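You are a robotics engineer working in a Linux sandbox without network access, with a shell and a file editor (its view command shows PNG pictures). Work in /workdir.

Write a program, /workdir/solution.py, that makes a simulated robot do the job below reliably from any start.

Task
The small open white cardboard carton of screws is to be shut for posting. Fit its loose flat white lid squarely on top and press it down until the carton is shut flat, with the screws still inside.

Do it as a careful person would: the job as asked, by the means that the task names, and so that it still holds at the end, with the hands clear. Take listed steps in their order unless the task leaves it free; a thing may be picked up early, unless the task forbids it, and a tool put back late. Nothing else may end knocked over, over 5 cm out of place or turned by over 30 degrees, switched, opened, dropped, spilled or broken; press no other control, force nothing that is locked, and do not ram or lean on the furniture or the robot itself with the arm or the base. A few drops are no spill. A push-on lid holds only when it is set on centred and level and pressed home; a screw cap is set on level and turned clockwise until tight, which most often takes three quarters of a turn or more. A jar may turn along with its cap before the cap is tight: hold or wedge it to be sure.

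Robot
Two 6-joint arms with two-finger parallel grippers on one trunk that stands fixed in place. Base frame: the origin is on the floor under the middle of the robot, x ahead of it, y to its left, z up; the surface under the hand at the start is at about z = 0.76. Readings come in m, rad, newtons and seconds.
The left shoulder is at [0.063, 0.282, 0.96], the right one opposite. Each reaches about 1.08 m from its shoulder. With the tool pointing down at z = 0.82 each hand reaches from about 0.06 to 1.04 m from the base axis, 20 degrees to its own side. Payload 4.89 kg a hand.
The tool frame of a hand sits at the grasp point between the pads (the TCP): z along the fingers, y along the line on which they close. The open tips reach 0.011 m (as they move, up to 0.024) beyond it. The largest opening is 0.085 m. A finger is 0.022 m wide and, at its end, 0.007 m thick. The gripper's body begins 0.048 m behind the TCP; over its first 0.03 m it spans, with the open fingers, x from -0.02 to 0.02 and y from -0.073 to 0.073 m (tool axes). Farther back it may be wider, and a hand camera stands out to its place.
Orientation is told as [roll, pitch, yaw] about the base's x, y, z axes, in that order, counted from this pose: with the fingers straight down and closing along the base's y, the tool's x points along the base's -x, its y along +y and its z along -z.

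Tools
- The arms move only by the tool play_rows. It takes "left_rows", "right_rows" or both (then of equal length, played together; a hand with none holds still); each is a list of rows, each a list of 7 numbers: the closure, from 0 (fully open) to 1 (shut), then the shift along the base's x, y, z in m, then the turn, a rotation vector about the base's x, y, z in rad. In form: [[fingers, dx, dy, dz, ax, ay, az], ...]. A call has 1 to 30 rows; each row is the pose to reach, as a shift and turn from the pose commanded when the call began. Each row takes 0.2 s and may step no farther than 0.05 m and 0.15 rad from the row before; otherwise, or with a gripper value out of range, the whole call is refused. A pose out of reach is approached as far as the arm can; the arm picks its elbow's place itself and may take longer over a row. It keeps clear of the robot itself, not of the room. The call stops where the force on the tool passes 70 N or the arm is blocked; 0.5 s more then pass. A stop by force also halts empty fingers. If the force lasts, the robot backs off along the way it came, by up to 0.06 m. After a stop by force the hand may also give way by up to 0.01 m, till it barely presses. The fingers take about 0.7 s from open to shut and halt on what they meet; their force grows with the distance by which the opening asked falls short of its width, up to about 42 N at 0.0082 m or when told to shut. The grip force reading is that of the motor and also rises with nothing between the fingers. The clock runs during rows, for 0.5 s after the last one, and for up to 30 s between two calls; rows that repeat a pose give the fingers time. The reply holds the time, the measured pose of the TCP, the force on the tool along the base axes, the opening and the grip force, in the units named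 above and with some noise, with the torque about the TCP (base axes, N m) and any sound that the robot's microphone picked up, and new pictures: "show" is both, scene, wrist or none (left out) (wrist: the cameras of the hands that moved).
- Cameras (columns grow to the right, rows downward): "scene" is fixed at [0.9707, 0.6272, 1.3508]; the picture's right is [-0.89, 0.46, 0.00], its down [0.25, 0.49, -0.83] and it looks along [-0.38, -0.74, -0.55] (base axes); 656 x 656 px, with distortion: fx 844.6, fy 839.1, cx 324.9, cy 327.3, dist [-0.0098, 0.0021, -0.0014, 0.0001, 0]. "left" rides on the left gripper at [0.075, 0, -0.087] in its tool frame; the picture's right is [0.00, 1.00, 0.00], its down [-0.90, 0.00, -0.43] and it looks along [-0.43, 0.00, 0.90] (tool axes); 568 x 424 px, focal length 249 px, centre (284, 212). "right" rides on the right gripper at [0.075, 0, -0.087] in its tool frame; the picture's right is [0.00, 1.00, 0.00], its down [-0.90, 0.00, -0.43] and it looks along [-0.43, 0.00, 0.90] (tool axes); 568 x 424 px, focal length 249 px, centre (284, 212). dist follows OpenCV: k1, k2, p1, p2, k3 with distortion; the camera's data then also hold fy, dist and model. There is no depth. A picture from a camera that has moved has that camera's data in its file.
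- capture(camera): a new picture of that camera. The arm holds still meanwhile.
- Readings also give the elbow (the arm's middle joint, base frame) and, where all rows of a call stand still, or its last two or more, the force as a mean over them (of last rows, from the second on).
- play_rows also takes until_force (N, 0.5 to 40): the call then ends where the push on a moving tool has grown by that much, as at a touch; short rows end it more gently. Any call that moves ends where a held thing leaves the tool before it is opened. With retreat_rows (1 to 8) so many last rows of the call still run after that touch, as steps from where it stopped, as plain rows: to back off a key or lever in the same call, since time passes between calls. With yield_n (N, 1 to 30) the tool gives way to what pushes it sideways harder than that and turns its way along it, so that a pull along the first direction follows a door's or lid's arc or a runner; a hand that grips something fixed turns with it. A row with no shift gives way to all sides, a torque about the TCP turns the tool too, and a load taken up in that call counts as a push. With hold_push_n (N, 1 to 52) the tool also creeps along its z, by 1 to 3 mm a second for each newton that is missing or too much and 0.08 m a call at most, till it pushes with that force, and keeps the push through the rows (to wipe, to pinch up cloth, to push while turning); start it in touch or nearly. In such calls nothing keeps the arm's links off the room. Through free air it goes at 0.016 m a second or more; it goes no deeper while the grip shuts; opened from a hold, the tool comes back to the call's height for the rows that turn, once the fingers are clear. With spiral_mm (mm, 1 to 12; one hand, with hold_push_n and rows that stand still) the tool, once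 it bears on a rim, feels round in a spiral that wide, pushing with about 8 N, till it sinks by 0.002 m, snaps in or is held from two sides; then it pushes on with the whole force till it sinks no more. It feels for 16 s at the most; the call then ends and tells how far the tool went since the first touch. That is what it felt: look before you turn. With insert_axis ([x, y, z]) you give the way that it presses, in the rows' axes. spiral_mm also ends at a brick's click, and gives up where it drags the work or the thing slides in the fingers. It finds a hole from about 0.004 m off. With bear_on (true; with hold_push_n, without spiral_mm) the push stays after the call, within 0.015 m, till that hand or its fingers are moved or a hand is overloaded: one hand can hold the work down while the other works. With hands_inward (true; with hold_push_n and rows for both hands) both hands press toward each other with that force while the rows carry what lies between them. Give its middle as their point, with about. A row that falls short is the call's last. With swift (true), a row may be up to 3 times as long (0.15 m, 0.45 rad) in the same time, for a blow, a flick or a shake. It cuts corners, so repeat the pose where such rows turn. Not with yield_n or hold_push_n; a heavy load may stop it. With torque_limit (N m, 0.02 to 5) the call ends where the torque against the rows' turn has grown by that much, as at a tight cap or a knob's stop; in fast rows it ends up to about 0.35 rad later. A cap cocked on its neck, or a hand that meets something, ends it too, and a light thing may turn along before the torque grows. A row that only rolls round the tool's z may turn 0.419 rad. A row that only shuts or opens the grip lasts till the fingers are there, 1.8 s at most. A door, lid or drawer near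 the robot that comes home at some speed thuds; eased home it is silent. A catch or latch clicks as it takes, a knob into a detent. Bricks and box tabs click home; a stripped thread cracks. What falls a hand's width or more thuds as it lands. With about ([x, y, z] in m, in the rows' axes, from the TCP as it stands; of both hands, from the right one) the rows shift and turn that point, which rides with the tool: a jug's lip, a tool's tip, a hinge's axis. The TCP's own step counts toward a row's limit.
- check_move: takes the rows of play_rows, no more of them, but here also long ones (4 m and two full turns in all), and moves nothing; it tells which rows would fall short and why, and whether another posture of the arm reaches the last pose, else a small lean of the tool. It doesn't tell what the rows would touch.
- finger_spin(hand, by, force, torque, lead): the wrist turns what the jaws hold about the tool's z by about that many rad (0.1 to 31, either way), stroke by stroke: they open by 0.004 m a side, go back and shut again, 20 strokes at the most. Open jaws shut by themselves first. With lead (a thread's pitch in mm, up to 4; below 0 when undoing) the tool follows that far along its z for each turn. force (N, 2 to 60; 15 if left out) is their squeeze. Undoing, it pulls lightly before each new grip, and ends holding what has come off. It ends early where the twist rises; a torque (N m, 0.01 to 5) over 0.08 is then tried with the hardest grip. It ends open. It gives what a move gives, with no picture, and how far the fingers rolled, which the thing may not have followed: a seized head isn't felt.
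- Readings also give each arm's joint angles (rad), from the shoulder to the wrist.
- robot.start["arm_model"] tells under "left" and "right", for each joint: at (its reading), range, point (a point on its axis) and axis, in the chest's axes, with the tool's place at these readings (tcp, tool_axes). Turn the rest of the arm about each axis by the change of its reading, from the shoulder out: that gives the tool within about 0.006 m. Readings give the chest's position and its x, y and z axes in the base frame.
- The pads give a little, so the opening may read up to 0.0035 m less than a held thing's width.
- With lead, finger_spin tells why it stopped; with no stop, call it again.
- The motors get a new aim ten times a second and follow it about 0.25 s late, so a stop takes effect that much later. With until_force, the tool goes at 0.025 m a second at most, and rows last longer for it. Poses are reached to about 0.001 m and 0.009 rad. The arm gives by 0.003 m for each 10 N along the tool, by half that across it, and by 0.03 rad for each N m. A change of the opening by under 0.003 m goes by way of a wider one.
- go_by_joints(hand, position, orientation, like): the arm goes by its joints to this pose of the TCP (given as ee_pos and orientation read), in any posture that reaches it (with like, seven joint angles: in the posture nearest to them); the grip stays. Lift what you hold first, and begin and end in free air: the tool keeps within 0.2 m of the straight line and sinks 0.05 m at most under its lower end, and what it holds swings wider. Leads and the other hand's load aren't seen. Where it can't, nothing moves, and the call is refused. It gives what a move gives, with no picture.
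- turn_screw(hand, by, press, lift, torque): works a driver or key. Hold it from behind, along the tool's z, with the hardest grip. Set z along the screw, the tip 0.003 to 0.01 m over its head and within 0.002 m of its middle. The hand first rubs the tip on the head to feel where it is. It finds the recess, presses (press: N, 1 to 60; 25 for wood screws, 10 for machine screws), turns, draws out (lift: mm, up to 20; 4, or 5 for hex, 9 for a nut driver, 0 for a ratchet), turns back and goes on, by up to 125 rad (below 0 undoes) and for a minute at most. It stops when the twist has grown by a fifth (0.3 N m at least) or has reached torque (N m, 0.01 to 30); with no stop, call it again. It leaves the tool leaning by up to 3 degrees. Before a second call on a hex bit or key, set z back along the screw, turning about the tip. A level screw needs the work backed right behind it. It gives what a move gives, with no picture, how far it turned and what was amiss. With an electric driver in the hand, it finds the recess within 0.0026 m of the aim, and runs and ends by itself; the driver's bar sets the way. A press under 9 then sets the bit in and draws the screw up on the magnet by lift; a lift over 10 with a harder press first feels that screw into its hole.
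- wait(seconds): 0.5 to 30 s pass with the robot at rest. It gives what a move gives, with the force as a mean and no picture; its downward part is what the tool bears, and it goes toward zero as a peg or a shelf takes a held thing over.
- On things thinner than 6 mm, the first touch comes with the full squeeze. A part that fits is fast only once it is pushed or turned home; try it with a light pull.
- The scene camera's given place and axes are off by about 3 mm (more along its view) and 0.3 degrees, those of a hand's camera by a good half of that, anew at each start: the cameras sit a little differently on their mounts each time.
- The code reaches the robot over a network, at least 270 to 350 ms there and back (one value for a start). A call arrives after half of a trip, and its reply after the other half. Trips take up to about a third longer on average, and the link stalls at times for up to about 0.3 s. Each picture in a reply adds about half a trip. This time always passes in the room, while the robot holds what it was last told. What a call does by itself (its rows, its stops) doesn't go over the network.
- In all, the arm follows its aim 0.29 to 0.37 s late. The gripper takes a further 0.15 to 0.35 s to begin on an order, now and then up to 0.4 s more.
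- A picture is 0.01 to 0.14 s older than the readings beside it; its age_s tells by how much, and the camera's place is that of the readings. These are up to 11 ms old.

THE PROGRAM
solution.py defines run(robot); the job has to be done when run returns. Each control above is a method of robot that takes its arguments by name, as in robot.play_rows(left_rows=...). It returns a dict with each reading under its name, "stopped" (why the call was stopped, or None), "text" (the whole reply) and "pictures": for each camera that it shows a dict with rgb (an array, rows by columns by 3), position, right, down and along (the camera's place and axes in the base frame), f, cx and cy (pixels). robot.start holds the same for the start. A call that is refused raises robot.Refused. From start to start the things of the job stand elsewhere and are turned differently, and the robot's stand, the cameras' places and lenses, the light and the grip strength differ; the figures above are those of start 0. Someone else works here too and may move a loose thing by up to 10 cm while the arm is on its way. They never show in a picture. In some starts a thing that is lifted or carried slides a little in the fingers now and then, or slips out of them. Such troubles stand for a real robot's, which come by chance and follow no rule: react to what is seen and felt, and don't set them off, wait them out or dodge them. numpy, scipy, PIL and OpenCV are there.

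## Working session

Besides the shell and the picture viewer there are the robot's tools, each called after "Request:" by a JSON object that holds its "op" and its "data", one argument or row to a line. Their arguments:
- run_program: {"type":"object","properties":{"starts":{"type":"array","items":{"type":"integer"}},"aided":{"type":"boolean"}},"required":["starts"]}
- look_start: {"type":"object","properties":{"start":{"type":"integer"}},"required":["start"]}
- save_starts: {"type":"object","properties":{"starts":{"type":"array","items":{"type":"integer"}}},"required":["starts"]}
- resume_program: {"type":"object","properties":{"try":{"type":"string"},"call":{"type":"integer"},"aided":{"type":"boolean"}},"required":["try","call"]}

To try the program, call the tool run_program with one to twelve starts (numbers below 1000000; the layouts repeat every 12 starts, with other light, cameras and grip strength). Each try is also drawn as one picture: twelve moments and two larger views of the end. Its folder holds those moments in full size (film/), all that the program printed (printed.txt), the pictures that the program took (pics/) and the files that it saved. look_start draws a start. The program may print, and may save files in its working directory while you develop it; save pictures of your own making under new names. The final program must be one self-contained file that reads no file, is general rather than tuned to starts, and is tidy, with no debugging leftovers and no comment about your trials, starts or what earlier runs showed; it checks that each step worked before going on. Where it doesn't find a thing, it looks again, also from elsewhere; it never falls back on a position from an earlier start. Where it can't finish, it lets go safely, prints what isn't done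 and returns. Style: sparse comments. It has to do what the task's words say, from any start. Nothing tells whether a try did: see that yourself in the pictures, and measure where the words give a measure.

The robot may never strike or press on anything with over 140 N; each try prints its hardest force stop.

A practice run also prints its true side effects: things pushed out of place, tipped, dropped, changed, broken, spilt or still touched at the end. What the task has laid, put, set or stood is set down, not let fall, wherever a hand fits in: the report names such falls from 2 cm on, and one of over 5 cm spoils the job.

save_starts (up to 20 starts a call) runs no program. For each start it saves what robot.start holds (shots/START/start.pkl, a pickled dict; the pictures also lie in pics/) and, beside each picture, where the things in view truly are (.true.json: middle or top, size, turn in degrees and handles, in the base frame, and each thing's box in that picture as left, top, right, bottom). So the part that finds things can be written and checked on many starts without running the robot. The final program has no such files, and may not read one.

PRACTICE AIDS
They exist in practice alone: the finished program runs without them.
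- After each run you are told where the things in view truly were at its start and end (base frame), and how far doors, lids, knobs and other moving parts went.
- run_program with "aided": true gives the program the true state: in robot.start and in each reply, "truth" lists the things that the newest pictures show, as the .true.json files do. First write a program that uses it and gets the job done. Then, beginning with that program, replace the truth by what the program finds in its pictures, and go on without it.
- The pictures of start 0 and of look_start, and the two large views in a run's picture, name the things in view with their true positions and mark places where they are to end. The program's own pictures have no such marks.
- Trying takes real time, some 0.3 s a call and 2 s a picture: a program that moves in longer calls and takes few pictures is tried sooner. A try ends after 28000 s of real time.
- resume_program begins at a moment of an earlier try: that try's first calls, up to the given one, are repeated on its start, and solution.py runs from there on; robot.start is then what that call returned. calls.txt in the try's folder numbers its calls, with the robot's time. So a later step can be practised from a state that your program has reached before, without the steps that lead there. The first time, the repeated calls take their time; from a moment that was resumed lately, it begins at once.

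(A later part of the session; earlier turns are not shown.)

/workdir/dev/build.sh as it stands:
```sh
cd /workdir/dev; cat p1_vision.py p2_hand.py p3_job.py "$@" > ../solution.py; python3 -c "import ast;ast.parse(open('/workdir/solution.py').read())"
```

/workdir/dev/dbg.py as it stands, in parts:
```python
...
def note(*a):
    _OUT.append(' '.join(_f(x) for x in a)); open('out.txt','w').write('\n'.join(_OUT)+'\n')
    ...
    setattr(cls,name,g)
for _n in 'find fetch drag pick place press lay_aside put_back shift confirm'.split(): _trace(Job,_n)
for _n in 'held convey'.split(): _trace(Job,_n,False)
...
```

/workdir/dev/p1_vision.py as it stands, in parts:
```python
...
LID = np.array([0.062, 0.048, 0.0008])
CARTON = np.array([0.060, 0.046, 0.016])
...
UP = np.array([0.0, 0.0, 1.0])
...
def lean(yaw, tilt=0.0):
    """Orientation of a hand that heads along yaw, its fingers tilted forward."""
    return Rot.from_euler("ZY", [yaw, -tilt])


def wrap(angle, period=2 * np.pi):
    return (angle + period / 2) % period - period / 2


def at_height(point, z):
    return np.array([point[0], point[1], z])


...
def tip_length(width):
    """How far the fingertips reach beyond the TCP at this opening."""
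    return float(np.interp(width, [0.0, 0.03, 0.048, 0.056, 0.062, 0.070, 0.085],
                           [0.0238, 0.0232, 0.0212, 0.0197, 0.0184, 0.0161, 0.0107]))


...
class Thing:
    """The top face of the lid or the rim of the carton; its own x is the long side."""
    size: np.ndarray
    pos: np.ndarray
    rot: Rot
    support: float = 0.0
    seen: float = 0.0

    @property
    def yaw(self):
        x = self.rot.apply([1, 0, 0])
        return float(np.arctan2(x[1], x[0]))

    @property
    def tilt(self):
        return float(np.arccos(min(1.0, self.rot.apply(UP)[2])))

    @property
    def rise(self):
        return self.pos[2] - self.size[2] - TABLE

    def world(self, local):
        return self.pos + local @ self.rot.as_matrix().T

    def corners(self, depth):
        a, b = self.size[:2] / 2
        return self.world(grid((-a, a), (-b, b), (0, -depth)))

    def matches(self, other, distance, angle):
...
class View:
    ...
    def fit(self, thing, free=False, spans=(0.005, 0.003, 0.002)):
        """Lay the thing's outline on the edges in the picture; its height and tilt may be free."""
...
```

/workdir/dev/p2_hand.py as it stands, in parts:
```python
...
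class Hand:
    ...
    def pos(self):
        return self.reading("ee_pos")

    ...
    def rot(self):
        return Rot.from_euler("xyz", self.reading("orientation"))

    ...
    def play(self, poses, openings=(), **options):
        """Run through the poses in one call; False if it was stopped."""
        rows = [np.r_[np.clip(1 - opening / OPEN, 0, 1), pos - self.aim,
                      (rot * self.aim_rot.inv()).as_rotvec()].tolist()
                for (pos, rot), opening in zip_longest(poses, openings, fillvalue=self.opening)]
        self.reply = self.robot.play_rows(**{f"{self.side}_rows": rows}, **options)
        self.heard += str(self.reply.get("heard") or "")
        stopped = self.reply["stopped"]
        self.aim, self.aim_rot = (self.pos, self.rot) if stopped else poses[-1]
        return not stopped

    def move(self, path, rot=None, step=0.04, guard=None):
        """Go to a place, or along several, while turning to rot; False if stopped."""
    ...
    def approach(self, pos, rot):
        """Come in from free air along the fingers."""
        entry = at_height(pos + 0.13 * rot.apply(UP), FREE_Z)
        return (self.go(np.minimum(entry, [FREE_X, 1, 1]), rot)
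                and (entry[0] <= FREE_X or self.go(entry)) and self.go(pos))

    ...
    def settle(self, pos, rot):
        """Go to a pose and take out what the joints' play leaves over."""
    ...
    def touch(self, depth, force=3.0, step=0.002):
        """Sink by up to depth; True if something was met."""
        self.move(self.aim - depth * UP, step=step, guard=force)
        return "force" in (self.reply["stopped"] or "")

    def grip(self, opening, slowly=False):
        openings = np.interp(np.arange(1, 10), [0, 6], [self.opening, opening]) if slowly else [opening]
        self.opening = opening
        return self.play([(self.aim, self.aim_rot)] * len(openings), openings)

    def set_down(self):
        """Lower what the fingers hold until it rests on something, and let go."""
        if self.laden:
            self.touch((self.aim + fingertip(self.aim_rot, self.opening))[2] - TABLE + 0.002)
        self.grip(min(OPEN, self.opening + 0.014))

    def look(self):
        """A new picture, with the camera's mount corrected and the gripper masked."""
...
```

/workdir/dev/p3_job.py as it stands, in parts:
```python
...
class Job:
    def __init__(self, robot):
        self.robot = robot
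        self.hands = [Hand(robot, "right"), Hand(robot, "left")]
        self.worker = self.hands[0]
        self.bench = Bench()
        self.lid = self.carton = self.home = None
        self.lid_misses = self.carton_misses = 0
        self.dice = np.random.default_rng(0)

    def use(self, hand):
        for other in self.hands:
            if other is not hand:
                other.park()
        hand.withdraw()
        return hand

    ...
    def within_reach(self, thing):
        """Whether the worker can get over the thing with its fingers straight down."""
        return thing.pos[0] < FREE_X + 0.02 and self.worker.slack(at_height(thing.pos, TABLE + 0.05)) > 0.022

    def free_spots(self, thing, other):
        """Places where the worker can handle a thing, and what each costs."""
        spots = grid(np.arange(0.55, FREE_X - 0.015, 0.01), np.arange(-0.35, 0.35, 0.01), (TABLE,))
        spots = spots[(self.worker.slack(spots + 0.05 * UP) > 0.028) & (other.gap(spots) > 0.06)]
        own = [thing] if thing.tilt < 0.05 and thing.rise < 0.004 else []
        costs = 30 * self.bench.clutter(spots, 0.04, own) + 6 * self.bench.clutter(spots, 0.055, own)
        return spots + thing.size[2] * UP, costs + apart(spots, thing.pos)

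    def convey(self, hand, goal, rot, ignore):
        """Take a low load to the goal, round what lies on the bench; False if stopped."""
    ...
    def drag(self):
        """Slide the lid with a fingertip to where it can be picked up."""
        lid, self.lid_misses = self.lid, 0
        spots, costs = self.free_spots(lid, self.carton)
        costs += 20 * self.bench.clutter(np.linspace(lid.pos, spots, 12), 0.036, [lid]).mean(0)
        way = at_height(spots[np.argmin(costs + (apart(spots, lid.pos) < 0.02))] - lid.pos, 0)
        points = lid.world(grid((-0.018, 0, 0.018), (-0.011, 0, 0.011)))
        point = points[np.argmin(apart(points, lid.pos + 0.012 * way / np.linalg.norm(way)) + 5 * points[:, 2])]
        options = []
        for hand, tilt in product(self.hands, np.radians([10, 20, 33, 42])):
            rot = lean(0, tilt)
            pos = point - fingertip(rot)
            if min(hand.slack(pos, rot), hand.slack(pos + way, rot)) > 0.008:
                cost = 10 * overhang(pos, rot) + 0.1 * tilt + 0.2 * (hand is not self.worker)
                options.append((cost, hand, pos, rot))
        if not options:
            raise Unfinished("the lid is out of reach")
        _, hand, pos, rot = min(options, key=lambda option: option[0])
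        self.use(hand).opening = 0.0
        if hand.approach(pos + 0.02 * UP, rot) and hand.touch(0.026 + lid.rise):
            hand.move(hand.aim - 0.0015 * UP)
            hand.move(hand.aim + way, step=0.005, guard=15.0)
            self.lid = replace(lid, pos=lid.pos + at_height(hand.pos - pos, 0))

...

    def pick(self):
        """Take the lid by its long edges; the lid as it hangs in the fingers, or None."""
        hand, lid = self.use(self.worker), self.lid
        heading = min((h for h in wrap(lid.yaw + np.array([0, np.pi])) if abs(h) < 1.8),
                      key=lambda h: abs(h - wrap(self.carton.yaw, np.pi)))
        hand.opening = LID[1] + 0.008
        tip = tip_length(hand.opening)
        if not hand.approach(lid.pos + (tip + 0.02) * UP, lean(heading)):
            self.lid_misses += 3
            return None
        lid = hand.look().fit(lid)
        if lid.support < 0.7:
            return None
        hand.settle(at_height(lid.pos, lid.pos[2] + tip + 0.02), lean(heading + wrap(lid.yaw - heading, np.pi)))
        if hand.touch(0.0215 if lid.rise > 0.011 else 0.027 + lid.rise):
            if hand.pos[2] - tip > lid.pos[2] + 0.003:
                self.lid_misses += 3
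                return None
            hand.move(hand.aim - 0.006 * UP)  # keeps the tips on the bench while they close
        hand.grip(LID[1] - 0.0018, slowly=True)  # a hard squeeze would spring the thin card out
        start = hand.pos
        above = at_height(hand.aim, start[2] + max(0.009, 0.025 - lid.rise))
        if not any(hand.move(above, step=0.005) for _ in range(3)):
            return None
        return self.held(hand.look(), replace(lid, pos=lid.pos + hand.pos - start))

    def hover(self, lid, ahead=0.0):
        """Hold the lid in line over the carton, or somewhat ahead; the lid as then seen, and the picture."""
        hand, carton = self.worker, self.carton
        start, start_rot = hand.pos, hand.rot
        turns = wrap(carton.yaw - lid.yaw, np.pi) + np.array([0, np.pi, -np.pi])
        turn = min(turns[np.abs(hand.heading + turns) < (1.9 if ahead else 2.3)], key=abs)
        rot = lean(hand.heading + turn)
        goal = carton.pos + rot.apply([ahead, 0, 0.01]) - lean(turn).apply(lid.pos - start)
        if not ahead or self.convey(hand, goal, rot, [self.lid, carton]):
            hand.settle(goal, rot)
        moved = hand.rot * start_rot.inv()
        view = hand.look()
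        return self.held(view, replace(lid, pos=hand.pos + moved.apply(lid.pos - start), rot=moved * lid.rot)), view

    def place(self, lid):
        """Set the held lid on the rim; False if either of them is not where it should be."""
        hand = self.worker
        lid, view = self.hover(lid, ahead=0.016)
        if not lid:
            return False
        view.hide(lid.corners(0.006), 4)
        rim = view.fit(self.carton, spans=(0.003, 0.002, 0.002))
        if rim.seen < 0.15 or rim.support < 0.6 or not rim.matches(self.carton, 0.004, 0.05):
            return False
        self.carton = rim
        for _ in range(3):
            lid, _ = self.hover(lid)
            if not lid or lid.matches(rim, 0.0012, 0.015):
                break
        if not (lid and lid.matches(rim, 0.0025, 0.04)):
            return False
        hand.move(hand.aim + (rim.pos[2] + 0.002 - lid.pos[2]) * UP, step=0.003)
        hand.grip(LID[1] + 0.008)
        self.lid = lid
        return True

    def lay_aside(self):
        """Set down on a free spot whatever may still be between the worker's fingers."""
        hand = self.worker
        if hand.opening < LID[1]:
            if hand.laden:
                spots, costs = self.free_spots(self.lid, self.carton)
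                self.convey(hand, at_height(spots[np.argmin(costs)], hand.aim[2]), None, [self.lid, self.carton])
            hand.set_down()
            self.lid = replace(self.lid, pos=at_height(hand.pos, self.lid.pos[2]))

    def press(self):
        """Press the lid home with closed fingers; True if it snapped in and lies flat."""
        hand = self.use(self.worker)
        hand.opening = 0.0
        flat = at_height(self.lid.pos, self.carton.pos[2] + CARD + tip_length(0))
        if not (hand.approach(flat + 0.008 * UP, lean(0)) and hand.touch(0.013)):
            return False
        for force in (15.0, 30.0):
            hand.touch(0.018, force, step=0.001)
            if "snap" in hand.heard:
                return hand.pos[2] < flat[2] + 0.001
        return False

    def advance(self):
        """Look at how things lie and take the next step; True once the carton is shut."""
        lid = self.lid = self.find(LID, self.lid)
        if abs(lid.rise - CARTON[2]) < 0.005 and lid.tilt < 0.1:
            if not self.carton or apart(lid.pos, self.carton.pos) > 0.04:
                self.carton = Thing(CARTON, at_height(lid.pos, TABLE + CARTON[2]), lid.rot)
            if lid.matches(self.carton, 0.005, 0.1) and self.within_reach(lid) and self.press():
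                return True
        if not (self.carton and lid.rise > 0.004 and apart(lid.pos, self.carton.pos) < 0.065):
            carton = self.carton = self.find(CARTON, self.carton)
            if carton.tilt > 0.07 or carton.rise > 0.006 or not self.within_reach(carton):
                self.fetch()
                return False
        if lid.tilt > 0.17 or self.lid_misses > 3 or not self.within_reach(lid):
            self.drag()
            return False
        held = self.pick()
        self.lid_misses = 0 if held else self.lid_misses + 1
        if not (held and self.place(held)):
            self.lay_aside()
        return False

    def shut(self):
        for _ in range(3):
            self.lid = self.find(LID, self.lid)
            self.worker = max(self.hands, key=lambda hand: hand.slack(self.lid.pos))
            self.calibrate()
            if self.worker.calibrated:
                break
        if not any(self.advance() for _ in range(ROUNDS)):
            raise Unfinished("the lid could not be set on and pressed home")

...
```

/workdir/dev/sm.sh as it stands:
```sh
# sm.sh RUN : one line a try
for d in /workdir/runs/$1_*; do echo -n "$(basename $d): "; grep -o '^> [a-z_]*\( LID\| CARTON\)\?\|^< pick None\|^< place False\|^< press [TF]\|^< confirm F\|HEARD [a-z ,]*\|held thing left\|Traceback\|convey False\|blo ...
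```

```bash
cd /workdir/dev; sed -n '94,116p;254,268p;302,324p;522,560p' ../runs/014_start3/out.txt | sed 's/  */ /g; s/STOP stopped in row \([0-9]*\) ([a-z]* hand):/STOP\1/' | cut -c1-200
```

```text
< find <L 0.7880,0.0278 r8.1 y8.3 t21.0 s1.00 v1.00>
> drag
 58 t105 r [0.7736 0.0177 0.8803] [-0.1 -9.8 -0.2] w 0.0 g 18.4 F (0.4 0.5 0.3) 
 59 t109 r [0.7966 0.0178 0.8106] [-0.1 -9.8 -0.2] w 0.0 g 18.4 F (0.5 0.2 -0.6) 
 60 t112 r [0.796 0.0173 0.7931] [-0.1 -9.8 -0.2] w 0.0 g 18.3 F (0.8 0.2 0.6) STOP12 the force on the tool changed by as mu 
 61 t114 r [0.796 0.0175 0.7926] [ 0. -9.8 -0.2] w 0.0 g 18.4 F (-0.2 0.7 2.2) 
 62 t118 r [ 0.7979 -0.0701 0.7911] [ 0. -9.8 -0.2] w 0.0 g 18.8 F (-1.0 0.9 -0.1) 
< drag None
> find LID <L 0.7897,-0.0599 r8.1 y8.3 t21.0 s1.00 v1.00>
 63 t120 r [ 0.7808 -0.0713 0.8788] [-0.1 -9.8 -0.2] w 0.0 g 18.3 F (-0.2 0.6 0.3) 
 64 t122 r [ 0.7907 -0.061 0.8795] [-0.2 -0.1 0.1] w 0.085 g 0.0 F (-0.6 -1.0 0.1) 
 65 look right C[0.781, 0.071, 0.768]y-172.0 L[0.788, 0.029, 0.77]y-172.0t21
 = search (<L 0.7885,0.0293 r6.2 y7.8 t20.6 s1.00 v1.00> <L 0.7885,0.0293 r6.2 y7.8 t20.6 s1.00 v1.00> <L 0.7885,0.0292 r6.3 y7.8 t20.6 s1.00 v1.00>)
 66 t124 r [0.7887 0.0291 0.8786] [ 0.1 -0.2 0.1] w 0.085 g 0.1 F (-1.2 -0.6 -0.8) 
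 67 look right C[0.781, 0.071, 0.768]y-172.0 L[0.788, 0.029, 0.77]y-172.0t21
 = search (<L 0.7883,0.0284 r7.7 y8.3 t20.9 s1.00 v1.00> <L 0.7883,0.0284 r7.7 y8.3 t20.9 s1.00 v1.00> <L 0.7883,0.0284 r7.7 y8.3 t20.9 s1.00 v1.00>)
> confirm <L 0.7883,0.0284 r7.7 y8.3 t20.9 s1.00 v1.00>
 68 t127 r [ 0.7883 -0.0215 0.8807] [ 0.2 -0.2 0. ] w 0.085 g 0.0 F (-0.1 0.0 0.3) 
 69 look right C[0.781, 0.071, 0.768]y-172.0 L[0.788, 0.029, 0.77]y-172.0t21
< confirm True
< find <L 0.7883,0.0284 r7.7 y8.3 t20.9 s1.00 v1.00>
> drag
 70 t130 r [0.7756 0.0187 0.8808] [ 0. -10.1 0. ] w 0.0 g 18.5 F (-0.3 0.2 0.9) 
< find <L 0.7880,0.0290 r6.5 y8.2 t20.3 s1.00 v1.00>
> drag
 154 t298 r [0.7737 0.0184 0.8809] [ -0.2 -10.2 0.1] w 0.0 g 16.7 F (0.5 -0.1 0.4) 
 155 t301 r [0.7965 0.0186 0.8092] [ 0. -10.2 0.1] w 0.0 g 17.1 F (-0.3 0.5 -0.4) 
 156 t305 r [0.7961 0.0183 0.7878] [ 0. -10.2 0.1] w 0.0 g 12.6 F (-0.8 0.0 0.8) STOP13 the force on the tool changed by as mu 
 157 t306 r [0.7961 0.0183 0.7877] [ 0. -10.2 0.1] w 0.0 g 13.4 F (0.6 2.1 2.1) 
 158 t311 r [ 0.7976 -0.0715 0.7855] [ 0. -10.1 0.1] w 0.0 g 16.4 F (0.1 -0.3 0.4) 
< drag None
> find LID <L 0.7894,-0.0613 r6.5 y8.2 t20.3 s1.00 v1.00>
 159 t313 r [ 0.7805 -0.071 0.8797] [ 0. -10.2 0.1] w 0.0 g 17.0 F (0.4 0.3 -0.3) 
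 160 t315 r [ 0.7886 -0.061 0.8792] [ 0. -0.1 0.1] w 0.0855 g 0.1 F (0.6 -0.3 0.5) 
 161 look right C[0.78, 0.075, 0.768]y-172.0 L[0.791, -0.037, 0.761]y-172.0
 = search (<L 0.7905,-0.0375 r0.0 y8.2 t0.0 s1.00 v1.00>)
< find <L 0.7905,-0.0375 r0.0 y8.2 t0.0 s1.00 v1.00>
> find CARTON <C 0.7813,0.0679 r0.0 y8.3 t0.0 s1.00 v1.00>
< find <L 0.8219,0.0813 r11.8 y18.6 t19.4 s1.00 v1.00>
> drag
 183 t356 r [0.8247 0.0769 0.8806] [ 0. -10. 0.] w 0.0002 g 18.7 F (-0.3 0.2 -0.3) 
 184 t360 r [0.8487 0.0763 0.8118] [ 0.1 -10.1 0. ] w 0.0002 g 18.6 F (0.1 -0.2 -0.5) 
 185 t363 r [0.8489 0.0766 0.7924] [ 0. -10. 0.] w 0.0002 g 18.7 F (0.3 -0.9 2.1) STOP12 the force on the tool changed by as mu 
 186 t364 r [0.8479 0.0768 0.7923] [ 0. -10.1 0. ] w 0.0002 g 18.5 F (-0.4 -0.6 2.8) 
 187 t370 r [ 0.8464 -0.03 0.7919] [ 0.1 -10.1 0. ] w 0.0002 g 18.6 F (1.2 -0.3 -0.5) 
 188 t371 r [ 0.8461 -0.0349 0.7904] [ 0.1 -10.1 0. ] w 0.0002 g 18.7 F (0.3 0.2 -0.1) 
< drag None
> find LID <L 0.8200,-0.0298 r11.8 y18.6 t19.4 s1.00 v1.00>
 189 t373 r [ 0.8287 -0.0344 0.8808] [ 0.1 -10.1 0. ] w 0.0002 g 18.5 F (0.1 -0.3 -0.2) 
 190 t375 r [ 0.8185 -0.0291 0.8805] [ 0. -0.2 0. ] w 0.0851 g 0.0 F (-0.2 0.0 -0.8) 
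 191 look right C[0.765, 0.018, 0.772]y-140.0t7 L[0.818, 0.021, 0.771]y-115.0t25
 = search (<L 0.8183,0.0213 r10.1 y65.1 t25.1 s0.98 v1.00> <L 0.8183,0.0213 r10.1 y65.1 t25.1 s0.98 v1.00>)
 192 t377 r [0.8169 0.0213 0.8782] [ 0. -0.1 0.1] w 0.0851 g 0.0 F (-0.2 -0.4 -0.3) 
 193 look right C[0.765, 0.018, 0.772]y-140.0t7 L[0.818, 0.021, 0.771]y-115.0t25
 = search (<L 0.8186,0.0211 r10.2 y65.2 t25.0 s1.00 v1.00> <L 0.8233,0.0191 r6.2 y65.8 t34.1 s0.86 v1.00> <L 0.8233,0.0191 r6.5 y65.6 t34.2 s0.81 v1.00>)
> confirm <L 0.8186,0.0211 r10.2 y65.2 t25.0 s1.00 v1.00>
 194 t379 r [ 0.8183 -0.0287 0.8792] [ 0. -0.1 0. ] w 0.0851 g 0.0 F (0.3 0.3 0.1) 
 195 look right C[0.765, 0.018, 0.772]y-140.0t7 L[0.818, 0.021, 0.771]y-115.0t25
< confirm True
< find <L 0.8186,0.0211 r10.2 y65.2 t25.0 s1.00 v1.00>
> find CARTON <C 0.7794,0.0756 r0.0 y8.3 t0.0 s1.00 v1.00>
< find <L 0.8985,-0.0311 r0.0 y29.1 t0.0 s1.00 v1.00>
> find CARTON <C 0.7816,-0.1658 r0.0 y39.4 t0.0 s1.00 v1.00>
 314 t613 r [ 0.8091 -0.1695 0.8359] [-0.3 -1.7 0.6] w 0.0851 g 0.0 F (-0.1 1.0 0.4) 
 315 look right C[0.782, -0.166, 0.768]y-141.0 L[0.899, -0.031, 0.761]y-151.0
 = search (<C 0.7818,-0.1658 r0.0 y39.4 t0.0 s1.00 v1.00>)
< find <C 0.7818,-0.1658 r0.0 y39.4 t0.0 s1.00 v1.00>
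> drag
 316 t616 r [ 0.8934 -0.0421 0.8345] [ -0.4 -11.7 0.5] w 0.0 g 18.4 F (-0.6 0.1 1.0) 
 317 t619 r [ 0.9099 -0.043 0.788 ] [ -0.3 -11.7 0.5] w 0.0 g 13.2 F (0.8 -0.4 0.9) STOP7 the force on the tool changed by as muc 
< drag None
> find LID <L 0.8985,-0.0311 r0.0 y29.1 t0.0 s1.00 v1.00>
 318 t622 r [ 0.8682 -0.0437 0.8795] [ -0.3 -11.7 0.4] w 0.0 g 19.0 F (0.0 0.8 0.0) 
 319 t624 r [ 0.8539 -0.0312 0.8802] [-0.2 -7.7 0. ] w 0.0854 g 0.0 F (0.3 0.6 0.3) 
 320 look right C[0.782, -0.166, 0.768]y-141.0 L[0.899, -0.031, 0.761]y-151.0
 = search (<L 0.8990,-0.0312 r0.0 y29.1 t0.0 s1.00 v1.00>)
> confirm <L 0.8990,-0.0312 r0.0 y29.1 t0.0 s1.00 v1.00>
 321 t626 r [ 0.8557 -0.08 0.881 ] [-0.2 -7.7 0. ] w 0.0847 g 0.0 F (0.3 0.3 0.2) 
 322 look right C[0.782, -0.166, 0.768]y-141.0 L[0.899, -0.031, 0.761]y-151.0
< confirm True
< find <L 0.8990,-0.0312 r0.0 y29.1 t0.0 s1.00 v1.00>
> find CARTON <C 0.7818,-0.1658 r0.0 y39.4 t0.0 s1.00 v1.00>
 323 t628 r [ 0.7798 -0.1663 0.8798] [-0.1 0. 0. ] w 0.0847 g 0.2 F (0.4 -0.7 -0.8) 
 324 look right C[0.782, -0.166, 0.768]y-141.0 L[0.899, -0.031, 0.761]y-151.0
 = search (<C 0.7819,-0.1660 r0.0 y39.4 t0.0 s1.00 v1.00>)
< find <C 0.7819,-0.1660 r0.0 y39.4 t0.0 s1.00 v1.00>
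> drag
 325 t631 r [ 0.8606 -0.0314 0.8786] [-0.1 -9.9 0. ] w 0.0 g 16.9 F (0.0 0.3 0.1) 
 326 t635 r [ 0.8841 -0.03 0.8049] [-0.1 -9.8 -0.1] w 0.0 g 17.2 F (-0.4 -0.9 0.2) 
 327 t639 r [ 0.8836 -0.0303 0.7876] [-0.1 -9.9 -0.1] w 0.0 g 12.9 F (0.7 0.4 1.4) STOP13 the force on the tool changed by as mu 
 328 t640 r [ 0.8835 -0.0307 0.7875] [-0.1 -9.8 -0.1] w 0.0 g 13.2 F (-0.8 -1.6 3.8) 
 329 t645 r [ 0.7834 -0.0293 0.7866] [ 0. -10.2 -0.1] w 0.0 g 17.2 F (1.3 -1.4 2.3) 
< drag None
> find LID <L 0.7978,-0.0302 r0.0 y29.1 t0.0 s1.00 v1.00>
 330 t647 r [ 0.7677 -0.0287 0.8795] [ 0. -10.1 -0.1] w 0.0 g 16.7 F (-0.3 0.5 -0.3) 
 331 t649 r [ 0.7983 -0.031 0.8802] [ 0.1 0. -0.1] w 0.0854 g 0.1 F (-0.5 0.2 0.4) 
 332 look right C[0.782, -0.166, 0.768]y-141.0 L[0.818, -0.029, 0.761]y-150.0
 = search (<L 0.8178,-0.0294 r0.0 y29.8 t0.0 s1.00 v1.00>)
< find <L 0.8178,-0.0294 r0.0 y29.8 t0.0 s1.00 v1.00>
> find CARTON <C 0.7819,-0.1660 r0.0 y39.4 t0.0 s1.00 v1.00>
```

```bash
cd /workdir/dev; sed -n '483,527p' ../runs/014_start3/out.txt | sed 's/  */ /g; s/STOP stopped in row \([0-9]*\) ([a-z]* hand):/STOP\1/' | cut -c1-200; grep -n '^ *30[5-9]\|^ *31[0-7]' ../runs/014_start3/calls.txt | cut -c1-260
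```

```text
< find <L 0.7997,-0.0046 r0.0 y95.7 t0.0 s1.00 v1.00>
> find CARTON <C 0.7818,-0.1657 r0.0 y39.4 t0.0 s1.00 v1.00>
 289 t567 r [ 0.7826 -0.1664 0.8814] [-0.2 -0.2 0. ] w 0.085 g 0.1 F (0.7 1.2 -0.3) 
 290 look right C[0.782, -0.166, 0.768]y-141.0 L[0.8, -0.004, 0.761]y-84.0
 = search (<C 0.7816,-0.1658 r0.0 y39.4 t0.0 s1.00 v1.00>)
< find <C 0.7816,-0.1658 r0.0 y39.4 t0.0 s1.00 v1.00>
> pick
 291 t572 r [ 0.7998 -0.0049 0.8779] [-0.2 -0.2 95.8] w 0.0566 g 0.0 F (0.1 -0.2 -0.2) 
 292 t576 r [ 0.8008 -0.0047 0.8004] [-0.2 -0.2 95.7] w 0.0566 g 0.1 F (0.3 0.1 -0.4) 
 293 look right C[0.782, -0.166, 0.768]y-141.0 L[0.8, -0.004, 0.761]y-84.0
 294 t578 r [ 0.8007 -0.0049 0.8005] [-0.2 -0.2 95.7] w 0.0566 g 0.1 F (0.4 -0.7 0.0) 
 295 t579 r [ 0.7998 -0.0046 0.8009] [ 0. 0.2 95.7] w 0.0566 g 0.0 F (0.4 -0.2 -0.3) 
 296 t582 r [ 0.8 -0.0047 0.7799] [ 0. 0.2 95.7] w 0.0566 g 0.1 F (-0.3 0.9 0.7) STOP13 the force on the tool changed by as mu 
 297 t584 r [ 0.8003 -0.0046 0.7808] [ 0. 0. 95.7] w 0.0495 g 6.1 F (0.4 -0.4 14.1) 
 298 t588 r [ 0.8002 -0.0045 0.7811] [-0.1 -0.1 95.7] w 0.0475 g 4.6 F (0.8 0.2 13.0) 
 299 t590 r [ 0.7996 -0.0045 0.8053] [-0.1 -0.1 95.7] w 0.0475 g 4.4 F (0.6 -0.4 -0.6) 
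 300 look right C[0.782, -0.166, 0.768]y-141.0 L[0.799, -0.004, 0.785]y-84.0
 = held <L 0.7990,-0.0049 r24.2 y96.0 t0.3 s1.00 v0.67>
< pick <L 0.7990,-0.0049 r24.2 y96.0 t0.3 s1.00 v0.67>
> scenario abs 0.9 -0.03 30
 301 t596 r [ 0.8973 -0.0307 0.8055] [ 0. -0.3 29.9] w 0.0475 g 4.1 F (-0.4 0.2 -0.2) 
 = convey True
 302 t598 r [ 0.8975 -0.0305 0.8058] [-0.1 -0.4 29.9] w 0.0475 g 4.3 F (1.4 -0.6 0.8) 
 303 t599 r [ 0.8975 -0.0304 0.8058] [ 0. -0.4 29.9] w 0.0475 g 4.2 F (0.2 0.4 -0.4) 
 304 t600 r [ 0.8983 -0.0307 0.8057] [-0.1 -0.5 29.9] w 0.0475 g 4.3 F (-0.1 0.6 -0.1) 
 305 t602 r [ 0.8983 -0.0307 0.8058] [-0.1 -0.5 29.9] w 0.0475 g 4.2 F (-0.4 0.1 1.0) 
 306 look right C[0.782, -0.166, 0.768]y-141.0 L[0.899, -0.031, 0.786]y-150.0
 = held <L 0.8978,-0.0307 r24.7 y30.2 t0.7 s1.00 v0.66>
 307 t603 r [ 0.8981 -0.0314 0.8014] [ 0. -0.3 29.9] w 0.0475 g 4.2 F (-0.5 -0.1 0.3) 
 308 t605 r [ 0.8981 -0.0313 0.8016] [ 0. -0.4 29.9] w 0.0604 g 0.1 F (-0.3 0.7 0.4) 
> find LID <L 0.8978,-0.0307 r24.7 y30.2 t0.7 s1.00 v0.66>
 309 t606 r [ 0.8962 -0.0319 0.8374] [-0.2 -0.9 29.9] w 0.0604 g 0.0 F (0.4 -0.5 0.1) 
 310 t608 r [ 0.8968 -0.0339 0.8377] [-0.1 -6.7 0.5] w 0.0851 g 0.0 F (0.0 0.3 -0.2) 
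 311 look right C[0.782, -0.166, 0.768]y-141.0 L[0.899, -0.031, 0.761]y-151.0
 = search (<L 0.8985,-0.0311 r0.0 y29.1 t0.0 s1.00 v1.00>)
> confirm <L 0.8985,-0.0311 r0.0 y29.1 t0.0 s1.00 v1.00>
 312 t611 r [ 0.8824 -0.083 0.8363] [-0.5 -9.4 0.6] w 0.0851 g 0.1 F (-0.7 1.2 0.8) 
 313 look right C[0.782, -0.166, 0.768]y-141.0 L[0.899, -0.031, 0.761]y-151.0
< confirm True
< find <L 0.8985,-0.0311 r0.0 y29.1 t0.0 s1.00 v1.00>
> find CARTON <C 0.7816,-0.1658 r0.0 y39.4 t0.0 s1.00 v1.00>
 314 t613 r [ 0.8091 -0.1695 0.8359] [-0.3 -1.7 0.6] w 0.0851 g 0.0 F (-0.1 1.0 0.4) 
 315 look right C[0.782, -0.166, 0.768]y-141.0 L[0.899, -0.031, 0.761]y-151.0
 = search (<C 0.7818,-0.1658 r0.0 y39.4 t0.0 s1.00 v1.00>)
< find <C 0.7818,-0.1658 r0.0 y39.4 t0.0 s1.00 v1.00>
305:305 601.6 s play_rows
306:306 601.9 s capture
307:307 603.4 s play_rows
308:308 605.0 s play_rows
309:309 606.5 s play_rows
310:310 608.4 s play_rows
311:311 608.7 s capture
312:312 610.6 s play_rows
313:313 611.0 s capture
314:314 612.9 s play_rows
315:315 613.2 s capture
316:316 615.5 s play_rows
317:317 618.8 s play_rows
```

```bash
cd /workdir/dev; cp p3_job.py p3_old.py; cp p2_hand.py p2_old.py; grep -n '^< find <L\|^> scen' ../runs/014_start2/out.txt | cut -c1-100 | sed -n '3,8p;20,34p'; cat > /workdir/solution.py <<'E'
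import numpy as np
def run(robot):
    def show(r):
        print({k:v for k,v in r.items() if k not in('pictures','text') and not k.startswith('left') and 'chest' not in k}); print(r['text'][:500]); print()
    rows=[[0,0.02*k,0,0,0,0,0] for k in range(1,16)]+[[0,0.3-0.02*k,0,0,0,0,0] for k in range(1,8)]
    show(robot.play_rows(right_rows=rows))
    show(robot.play_rows(right_rows=[[0,0,0,0,0,0,0]]))
    show(robot.play_rows(right_rows=[[0,-.03,0,0,0,0,0]]*2))
    show(robot.play_rows(right_rows=[[0,.036,0,0,0,0,0]]*2))
    show(robot.play_rows(right_rows=[[0,-.036,0,0,0,0,0]]*2))
E
```

```text
46:> scenario rel 0.003 0 88
62:< find <L 0.6947,0.0938 r16.0 y78.2 t0.0 s0.97 v1.00>
74:> scenario rel 0.03 -0.03 35
92:< find <L 0.6742,0.1302 r15.9 y27.9 t30.2 s0.89 v1.00>
112:< find <L 0.6720,0.1304 r14.2 y24.0 t26.6 s0.95 v1.00>
132:< find <L 0.6705,0.1307 r12.8 y20.9 t24.2 s0.94 v1.00>
375:< find <L 0.6692,0.1242 r9.8 y24.4 t20.0 s0.98 v1.00>
395:< find <L 0.6686,0.1214 r9.7 y21.7 t19.8 s0.98 v1.00>
411:< find <L 0.6687,0.1212 r0.0 y21.1 t0.0 s1.00 v1.00>
434:< find <L 0.6690,0.1210 r0.0 y21.2 t0.0 s1.00 v1.00>
452:< find <L 0.6148,0.1453 r0.0 y21.0 t0.0 s1.00 v1.00>
473:> scenario abs 0.735 0.005 70
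493:< find <L 0.7403,0.0111 r9.8 y67.5 t15.4 s1.00 v1.00>
518:< find <L 0.7404,0.0116 r9.3 y66.9 t14.8 s0.98 v1.00>
543:< find <L 0.7406,0.0118 r8.0 y64.8 t12.3 s1.00 v1.00>
568:< find <L 0.7408,0.0120 r8.2 y64.8 t12.4 s1.00 v1.00>
593:< find <L 0.7411,0.0119 r8.2 y65.3 t12.3 s1.00 v1.00>
618:< find <L 0.7413,0.0121 r8.0 y65.8 t12.1 s1.00 v1.00>
643:< find <L 0.7418,0.0122 r7.9 y66.4 t12.0 s1.00 v1.00>
668:< find <L 0.7419,0.0123 r8.1 y66.8 t12.2 s1.00 v1.00>
693:< find <L 0.7423,0.0124 r7.8 y66.8 t11.9 s1.00 v1.00>
```

Request:
{"op": "run_program", "data": {
  "starts": [0],
  "aided": true
}}

```text
start 0: the program ran to its end; ended at 10 s after 5 calls; force stops 0; side effects: none; picture: runs/015_start0/film.png
truly, at the start (base frame, m): small screw carton middle [0.877, 0.076, 0.768], turned -89.0 degrees; memory module middle [0.604, -0.241, 0.786], turned -96.0 degrees; laptop middle [0.633, -0.234, 0.78], turned -96.0 degrees; memory module middle [0.594, -0.24, 0.782], turned -96.0 degrees; laptop lid middle [0.634, -0.234, 0.764], turned to -0.0 degrees (shut 0.0, open 130.0); drive caddy middle [0.717, -0.144, 0.785], turned -96.0 degrees; laptop fan wheel middle [0.599, -0.105, 0.785], turned to 0.0 degrees (shut 0.0, open 360.0); mouse main button middle [0.792, -0.349, 0.779], slid to -0.0 (shut 0.0, open 0.001); battery lock slider middle [0.559, -0.081, 0.791], slid to 0.0 (shut 0.0, open 0.003); mouse wheel middle [0.804, -0.353, 0.776], turned to 0.0 degrees (shut 0.0, open 360.0); mouse menu button middle [0.817, -0.354, 0.779], slid to -0.0 (shut 0.0, open 0.001); computer mouse middle [0.799, -0.378, 0.774], turned -102.0 degrees; dust brush middle [0.774, 0.158, 0.765], turned 90.0 degrees; blue power board middle [0.83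, 0.22, 0.779], turned -90.0 degrees; board holder middle [0.83, 0.22, 0.77], turned -90.0 degrees; screw carton lid middle [0.84, -0.13, 0.761], turned -90.0 degrees
truly, at the end (base frame, m): small screw carton middle [0.877, 0.076, 0.768], turned -89.0 degrees; monitor panel middle [1.046, -0.243, 0.95], turned to -0.0 degrees (shut 0.0, open 15.0); ashtray collar middle [0.97, -0.211, 0.847], turned -102.0 degrees; cup ashtray middle [0.97, -0.211, 0.805], turned -102.0 degrees; data cable plug middle [0.916, -0.225, 0.763], turned 87.0 degrees; monitor middle [1.019, -0.24, 0.855], turned -95.0 degrees; mouse menu button middle [0.817, -0.354, 0.779], slid to -0.0 (shut 0.0, open 0.001); mouse main button middle [0.792, -0.349, 0.779], slid to -0.0 (shut 0.0, open 0.001); mouse wheel middle [0.804, -0.353, 0.776], turned to 0.0 degrees (shut 0.0, open 360.0); stylus middle [0.892, -0.352, 0.764], turned -116.0 degrees; rosin box lid middle [0.923, -0.15, 0.775], turned -115.0 degrees; cut data cable middle [0.928, -0.345, 0.763]; rosin box middle [0.923, -0.15, 0.766], turned -115.0 degrees; computer mouse middle [0.799, -0.378, 0.774], turned -102.0 degrees; screw carton lid middle [0.84, -0.13, 0.761], turned -90.0 degrees; drive caddy middle [0.717, -0.144, 0.785], turned -96.0 degrees
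truly, parts that move: laptop lid turns from 0 (shut) to 130 (open) degrees: -0 at the start, -0 to -0 on the way, -0 at the end; laptop fan wheel turns from 0 (shut) to 360 (open) degrees: 0 at the start, 0 to 0 on the way, 0 at the end; mouse main button slides from 0 (shut) to 1 (open) mm: -0 at the start, -0 to -0 on the way, -0 at the end; battery lock slider slides from 0 (shut) to 3 (open) mm: 0 at the start, 0 to 0 on the way, 0 at the end; mouse wheel turns from 0 (shut) to 360 (open) degrees: 0 at the start, 0 to 0 on the way, 0 at the end; mouse menu button slides from 0 (shut) to 1 (open) mm: -0 at the start, -0 to -0 on the way, -0 at the end; monitor panel turns from 0 (shut) to 15 (open) degrees: -0 at the start, -0 to -0 on the way, -0 at the end
 'tilt': 0, 'foot_top_z': [0.84, 0.854]}, {'name': 'cup ashtray', 'centre': [0.97, -0.211, 0.805], 'size': [0.075, 0.073, 0.07], 'yaw': -102.0, 'tilt': 0, 'foot_top_z': [0.77, 0.84]}, {'name': 'data cable plug', 'centre': [0.916, -0.225, 0.763], 'size': [0.02, 0.007, 0.006], 'yaw': 87.0, 'tilt': 0, 'foot_top_z': [0.76, 0.766]}, {'name': 'monitor', 'centre': [1.019, -0.24, 0.855], 'size': [0.214, 0.162, 0.19], 'yaw': -95.0, 'tilt': 0, 'foot_top_z': [0.76, 0.95]}, {'name': 'mouse menu button', 'centre': [0.817, -0.354, 0.779], 'moves': 'slides', 'axis': [0.0, 0.0, -1.0], 'now': -0.0, 'shut_open': [0.0, 0.001]}, {'name': 'mouse main button', 'centre': [0.792, -0.349, 0.779], 'moves': 'slides', 'axis': [0.0, 0.0, -1.0], 'now': -0.0, 'shut_open': [0.0, 0.001]}, {'name': 'mouse wheel', 'centre': [0.804, -0.353, 0.776], 'moves': 'turns', 'axis': [0.98, -0.2, 0.0], 'pivot': [0.804, -0.353, 0.776], 'now': 0.0, 'shut_open': [0.0, 360.0]}, {'name': 'stylus', 'centre': [0.892, -0.352, 0.764], 'size': [0.11, 0.009, 0.008], 'yaw':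 -116.0, 'tilt': 0, 'foot_top_z': [0.76, 0.768]}, {'name': 'rosin box lid', 'centre': [0.923, -0.15, 0.775], 'size': [0.034, 0.017, 0.004], 'yaw': -115.0, 'tilt': 0, 'foot_top_z': [0.773, 0.777]}, {'name': 'cut data cable', 'centre': [0.928, -0.345, 0.763], 'corners': [[0.917, -0.447, 0.762], [0.916, -0.235, 0.763], [0.916, -0.235, 0.763], [0.917, -0.447, 0.762]], 'top_z': 0.767}, {'name': 'rosin box', 'centre': [0.923, -0.15, 0.766], 'size': [0.034, 0.017, 0.013], 'yaw': -115.0, 'tilt': 0, 'foot_top_z': [0.76, 0.773]}, {'name': 'computer mouse', 'centre': [0.799, -0.378, 0.774], 'size': [0.095, 0.058, 0.028], 'yaw': -102.0, 'tilt': 0, 'foot_top_z': [0.76, 0.788]}, {'name': 'screw carton lid', 'centre': [0.84, -0.13, 0.761], 'size': [0.062, 0.048, 0.002], 'yaw': -90.0, 'tilt': 0, 'foot_top_z': [0.76, 0.762]}, {'name': 'drive caddy', 'centre': [0.717, -0.144, 0.785], 'size': [0.123, 0.071, 0.011], 'yaw': -96.0, 'tilt': 0, 'foot_top_z': [0.78, 0.791]}]}
t: 9.5
left_ee_pos: [0.6134, 0.2972, 1.0338]
left_orientation: [0.0, 0.0, 0.0]
left_force: [-0.5, -0.5, 0.3]
left_wrist_torque: [0.02, -0.03, 0.02]
left_width: 0.0852
left_grasp_force: 0.0
left_joint angles: [-0.021, 0.171, 0.0, 1.665, 1.836, 1.571, -0.021]
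left_elbow: [0.1331, 0.4174, 1.3791]
right_ee_pos: [0.8814, -0.2637, 1.029]
right_orientation: [-0.002, 0.002, -0.002]
right_force: [0.6, 0.2, 0.3]
right_wrist_torque: [0.02, 0.01, 0.01]
right_width: 0.0852
right_grasp_force: 0.0
right_joint
```

```bash
cd /workdir/runs/015_start0; grep "^{" printed.txt | sed "s/'truth'.*//" | sed "s/'right_force.*'right_elbow'//" | cut -c1-500
```

```text
{'stopped': None, 't': 3.8, 'right_ee_pos': [0.9119, -0.2635, 1.0298], 'right_orientation': [0.0, -0.004, 0.0], : [0.4491, -0.4016, 1.1296], 'right hand out of reach, approached as far as the arm can': 'row 14 (row 14: joint 3 at its end (1 is at the shoulder); short by 0.008 m and 0.0 rad)', "right joints allow a turn about the tool's z of": [2.967, -2.967], 
{'stopped': None, 't': 5.0, 'right_ee_pos': [0.9119, -0.2635, 1.0295], 'right_orientation': [0.0, -0.002, 0.0], : [0.4516, -0.4022, 1.1279], "right joints allow a turn about the tool's z of": [2.967, -2.967], 
{'stopped': None, 't': 6.4, 'right_ee_pos': [0.883, -0.2634, 1.0294], 'right_orientation': [0.0, 0.0, 0.0], : [0.3986, -0.4037, 1.2187], "right joints allow a turn about the tool's z of": [2.967, -2.967], 
{'stopped': None, 't': 8.1, 'right_ee_pos': [0.9149, -0.2642, 1.0282], 'right_orientation': [0.002, -0.01, -0.002], : [0.449, -0.4041, 1.1348], "right joints allow a turn about the tool's z of": [0.0, 0.0], 
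{'stopped': None, 't': 9.5, 'right_ee_pos': [0.8814, -0.2637, 1.029], 'right_orientation': [-0.002, 0.002, -0.002], : [0.3969, -0.4032, 1.2198], "right joints allow a turn about the tool's z of": [2.967, -2.967], 
```

```bash
cd /workdir/dev; python3 - <<'E'
import re
s=open('p2_hand.py').read()
s=s.replace('''        """Run through the poses in one call; False if it was stopped."""''','''        """Run through the poses in one call; False if it was stopped or fell short."""''')
s=s.replace('''        stopped = self.reply["stopped"]
''','''        stopped = (self.reply["stopped"] or any("out of reach" in name for name in self.reply)
                   or np.linalg.norm(self.pos - poses[-1][0]) > 0.02)
''')
open('p2_hand.py','w').write(s)

s=open('p3_job.py').read()
a=s.index('    def pick(self):'); b=s.index('    def hover(self')
s=s[:a]+'''    def pinch(self, side):
        """Close upright fingers on the lid's long (0) or short (1) edges; False if they don't get there."""
        hand, lid = self.use(self.worker), self.lid
        point, heading, width = lid.hold(side)
        heading = min((h for h in wrap(heading + np.array([0, np.pi])) if abs(h) < 1.8),
                      key=lambda h: abs(h - wrap(self.carton.hold(side)[1], np.pi)))
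        hand.opening = width + 0.008
        tip = tip_length(hand.opening)
        if not hand.approach(at_height(point, lid.pos[2] + tip + 0.02), lean(heading)):
            return False
        lid = hand.look().fit(lid)
        if lid.support < 0.7:
            return False
        point, seen, width = lid.hold(side)
        hand.settle(at_height(point, lid.pos[2] + tip + 0.02), lean(heading + wrap(seen - heading, np.pi)))
        if hand.touch(0.0215 if lid.perched else 0.027 + lid.rise):
            if hand.pos[2] - tip > point[2] + 0.003:
                return False
            hand.move(hand.aim - 0.006 * UP)  # keeps the tips on the bench while they close
        hand.grip(width - 0.0018, slowly=True)  # a hard squeeze would spring the thin card out
        self.lid = lid
        return True

    def lift(self):
        """Raise the pinched lid above the rim's height; the lid as it hangs in the fingers, or None."""
        hand, start = self.worker, self.worker.pos
        above = at_height(hand.aim, start[2] + (0.009 if self.lid.perched else 0.025))
        if not any(hand.move(above, step=0.005) for _ in range(3)):
            return None
        return self.held(hand.look(), replace(self.lid, pos=self.lid.pos + hand.pos - start))

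'''+s[b:]
s=s.replace("hand.grip(LID[1] + 0.008)\n        self.lid = lid","hand.grip(hand.opening + 0.01)\n        self.lid = lid")
a=s.index('        if hand.opening < LID[1]:'); b=s.index('    def press(self')
s=s[:a]+'''        if hand.laden:
            spots, costs = self.free_spots(self.lid, self.carton)
            self.convey(hand, at_height(spots[np.argmin(costs)], hand.aim[2]), None, [self.lid, self.carton])
        hand.set_down()
        self.lid = replace(self.lid, pos=at_height(hand.pos, self.lid.pos[2]))

'''+s[b:]
a=s.index('        if lid.tilt > 0.17 or'); b=s.index('    def shut(self')
s=s[:a]+'''        if self.lid_misses.sum() > 7 or not self.within_reach(lid):
            self.drag()
        else:
            self.set_on()
        return False

'''+s[b:]
s=s.replace('''    def press(self):''','''    def set_on(self):
        """Try to lay the lid on the carton; a leaning lid is taken by its level pair of edges and laid flat first."""
        slopes = np.abs(self.lid.rot.as_matrix()[2, 1::-1])
        side = int(np.argmin(60 * slopes + self.lid_misses + [0, 3.5]))
        if not self.pinch(side):
            self.lid_misses[side] += 2
            return
        held = self.lift()
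        if held:
            self.lid_misses[:] = 0
        else:
            self.lid_misses[side] += 1
        if not (held and held.tilt < 0.15 and self.place(held)):
            self.lay_aside()

    def press(self):''')
s=s.replace("        self.lid_misses = self.carton_misses = 0\n","        self.lid_misses, self.carton_misses = np.zeros(2), 0\n")
s=s.replace("lid, self.lid_misses = self.lid, 0","lid, self.lid_misses[:] = self.lid, 0")
s=s.replace("if abs(lid.rise - CARTON[2]) < 0.005 and lid.tilt < 0.1:","if lid.perched:")
open('p3_job.py','w').write(s)

s=open('p1_vision.py').read()
s=s.replace('''    def world(self, local):''','''    @property
    def perched(self):
        """Whether it lies level at the height of the carton's rim."""
        return abs(self.rise - CARTON[2]) < 0.005 and self.tilt < 0.1

    def hold(self, side):
        """Point, heading and width of a hold on the long (0) or short (1) edges, toward their low end."""
        along, across = self.rot.as_matrix().T[[side, 1 - side]]
        heading = np.arctan2(along[1], along[0])
        width = self.size[1 - side] * abs(across @ lean(heading).apply([0, 1, 0]))
        return self.pos - np.clip(0.05 * along[2], -0.012, 0.012) * along, heading, width

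    def world(self, local):''')
open('p1_vision.py','w').write(s)
s=open('dbg.py').read()
s=s.replace("find fetch drag pick place","find fetch drag pinch lift place")
open('dbg.py','w').write(s)
s=open('sm.sh').read()
s=s.replace("^< pick None","^< lift None\\|^< pinch F")
open('sm.sh','w').write(s)
E
cat > e_drop.py <<'E'

ROUNDS=40
_place=Job.place
def _place2(self,lid):
    if 'plan' not in _S:
        c=self.carton; k=0 if c.pos[0]>.77 else 1
        _S['plan']=[[('rel',0,-.04,0),('rel',.042,0,10),('rel',-.03,-.03,50),('rel',0,-.045,90)],
                    [('rel',.03,-.03,35),('abs',.735,.005,70),('abs',.726,.01,0),('rel',0,.053,0),('rel',-.036,.0,0),('rel',0,.03,10)]][k]
    if not _S['plan']: return _place(self,lid)
    kind,x,y,a=_S['plan'].pop(0); note('> scenario',kind,x,y,a)
    c=self.carton
    self.carton=replace(c,pos=c.world(np.array([x,y,0])),rot=lean(c.yaw+np.radians(a))) if kind=='rel' else replace(c,pos=np.array([x,y,.776]),rot=lean(np.radians(a)))
    l,_=self.hover(lid,ahead=1e-6); self.carton=c; h=self.worker
    h.move(h.aim-.005*UP); h.grip(h.opening+.014); self.lid=l or lid
    if not _S['plan']: self.lid_misses[0]=4
    return True
Job.place=_place2
E
bash build.sh dbg.py e_drop.py
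```

```text
(no output)
```

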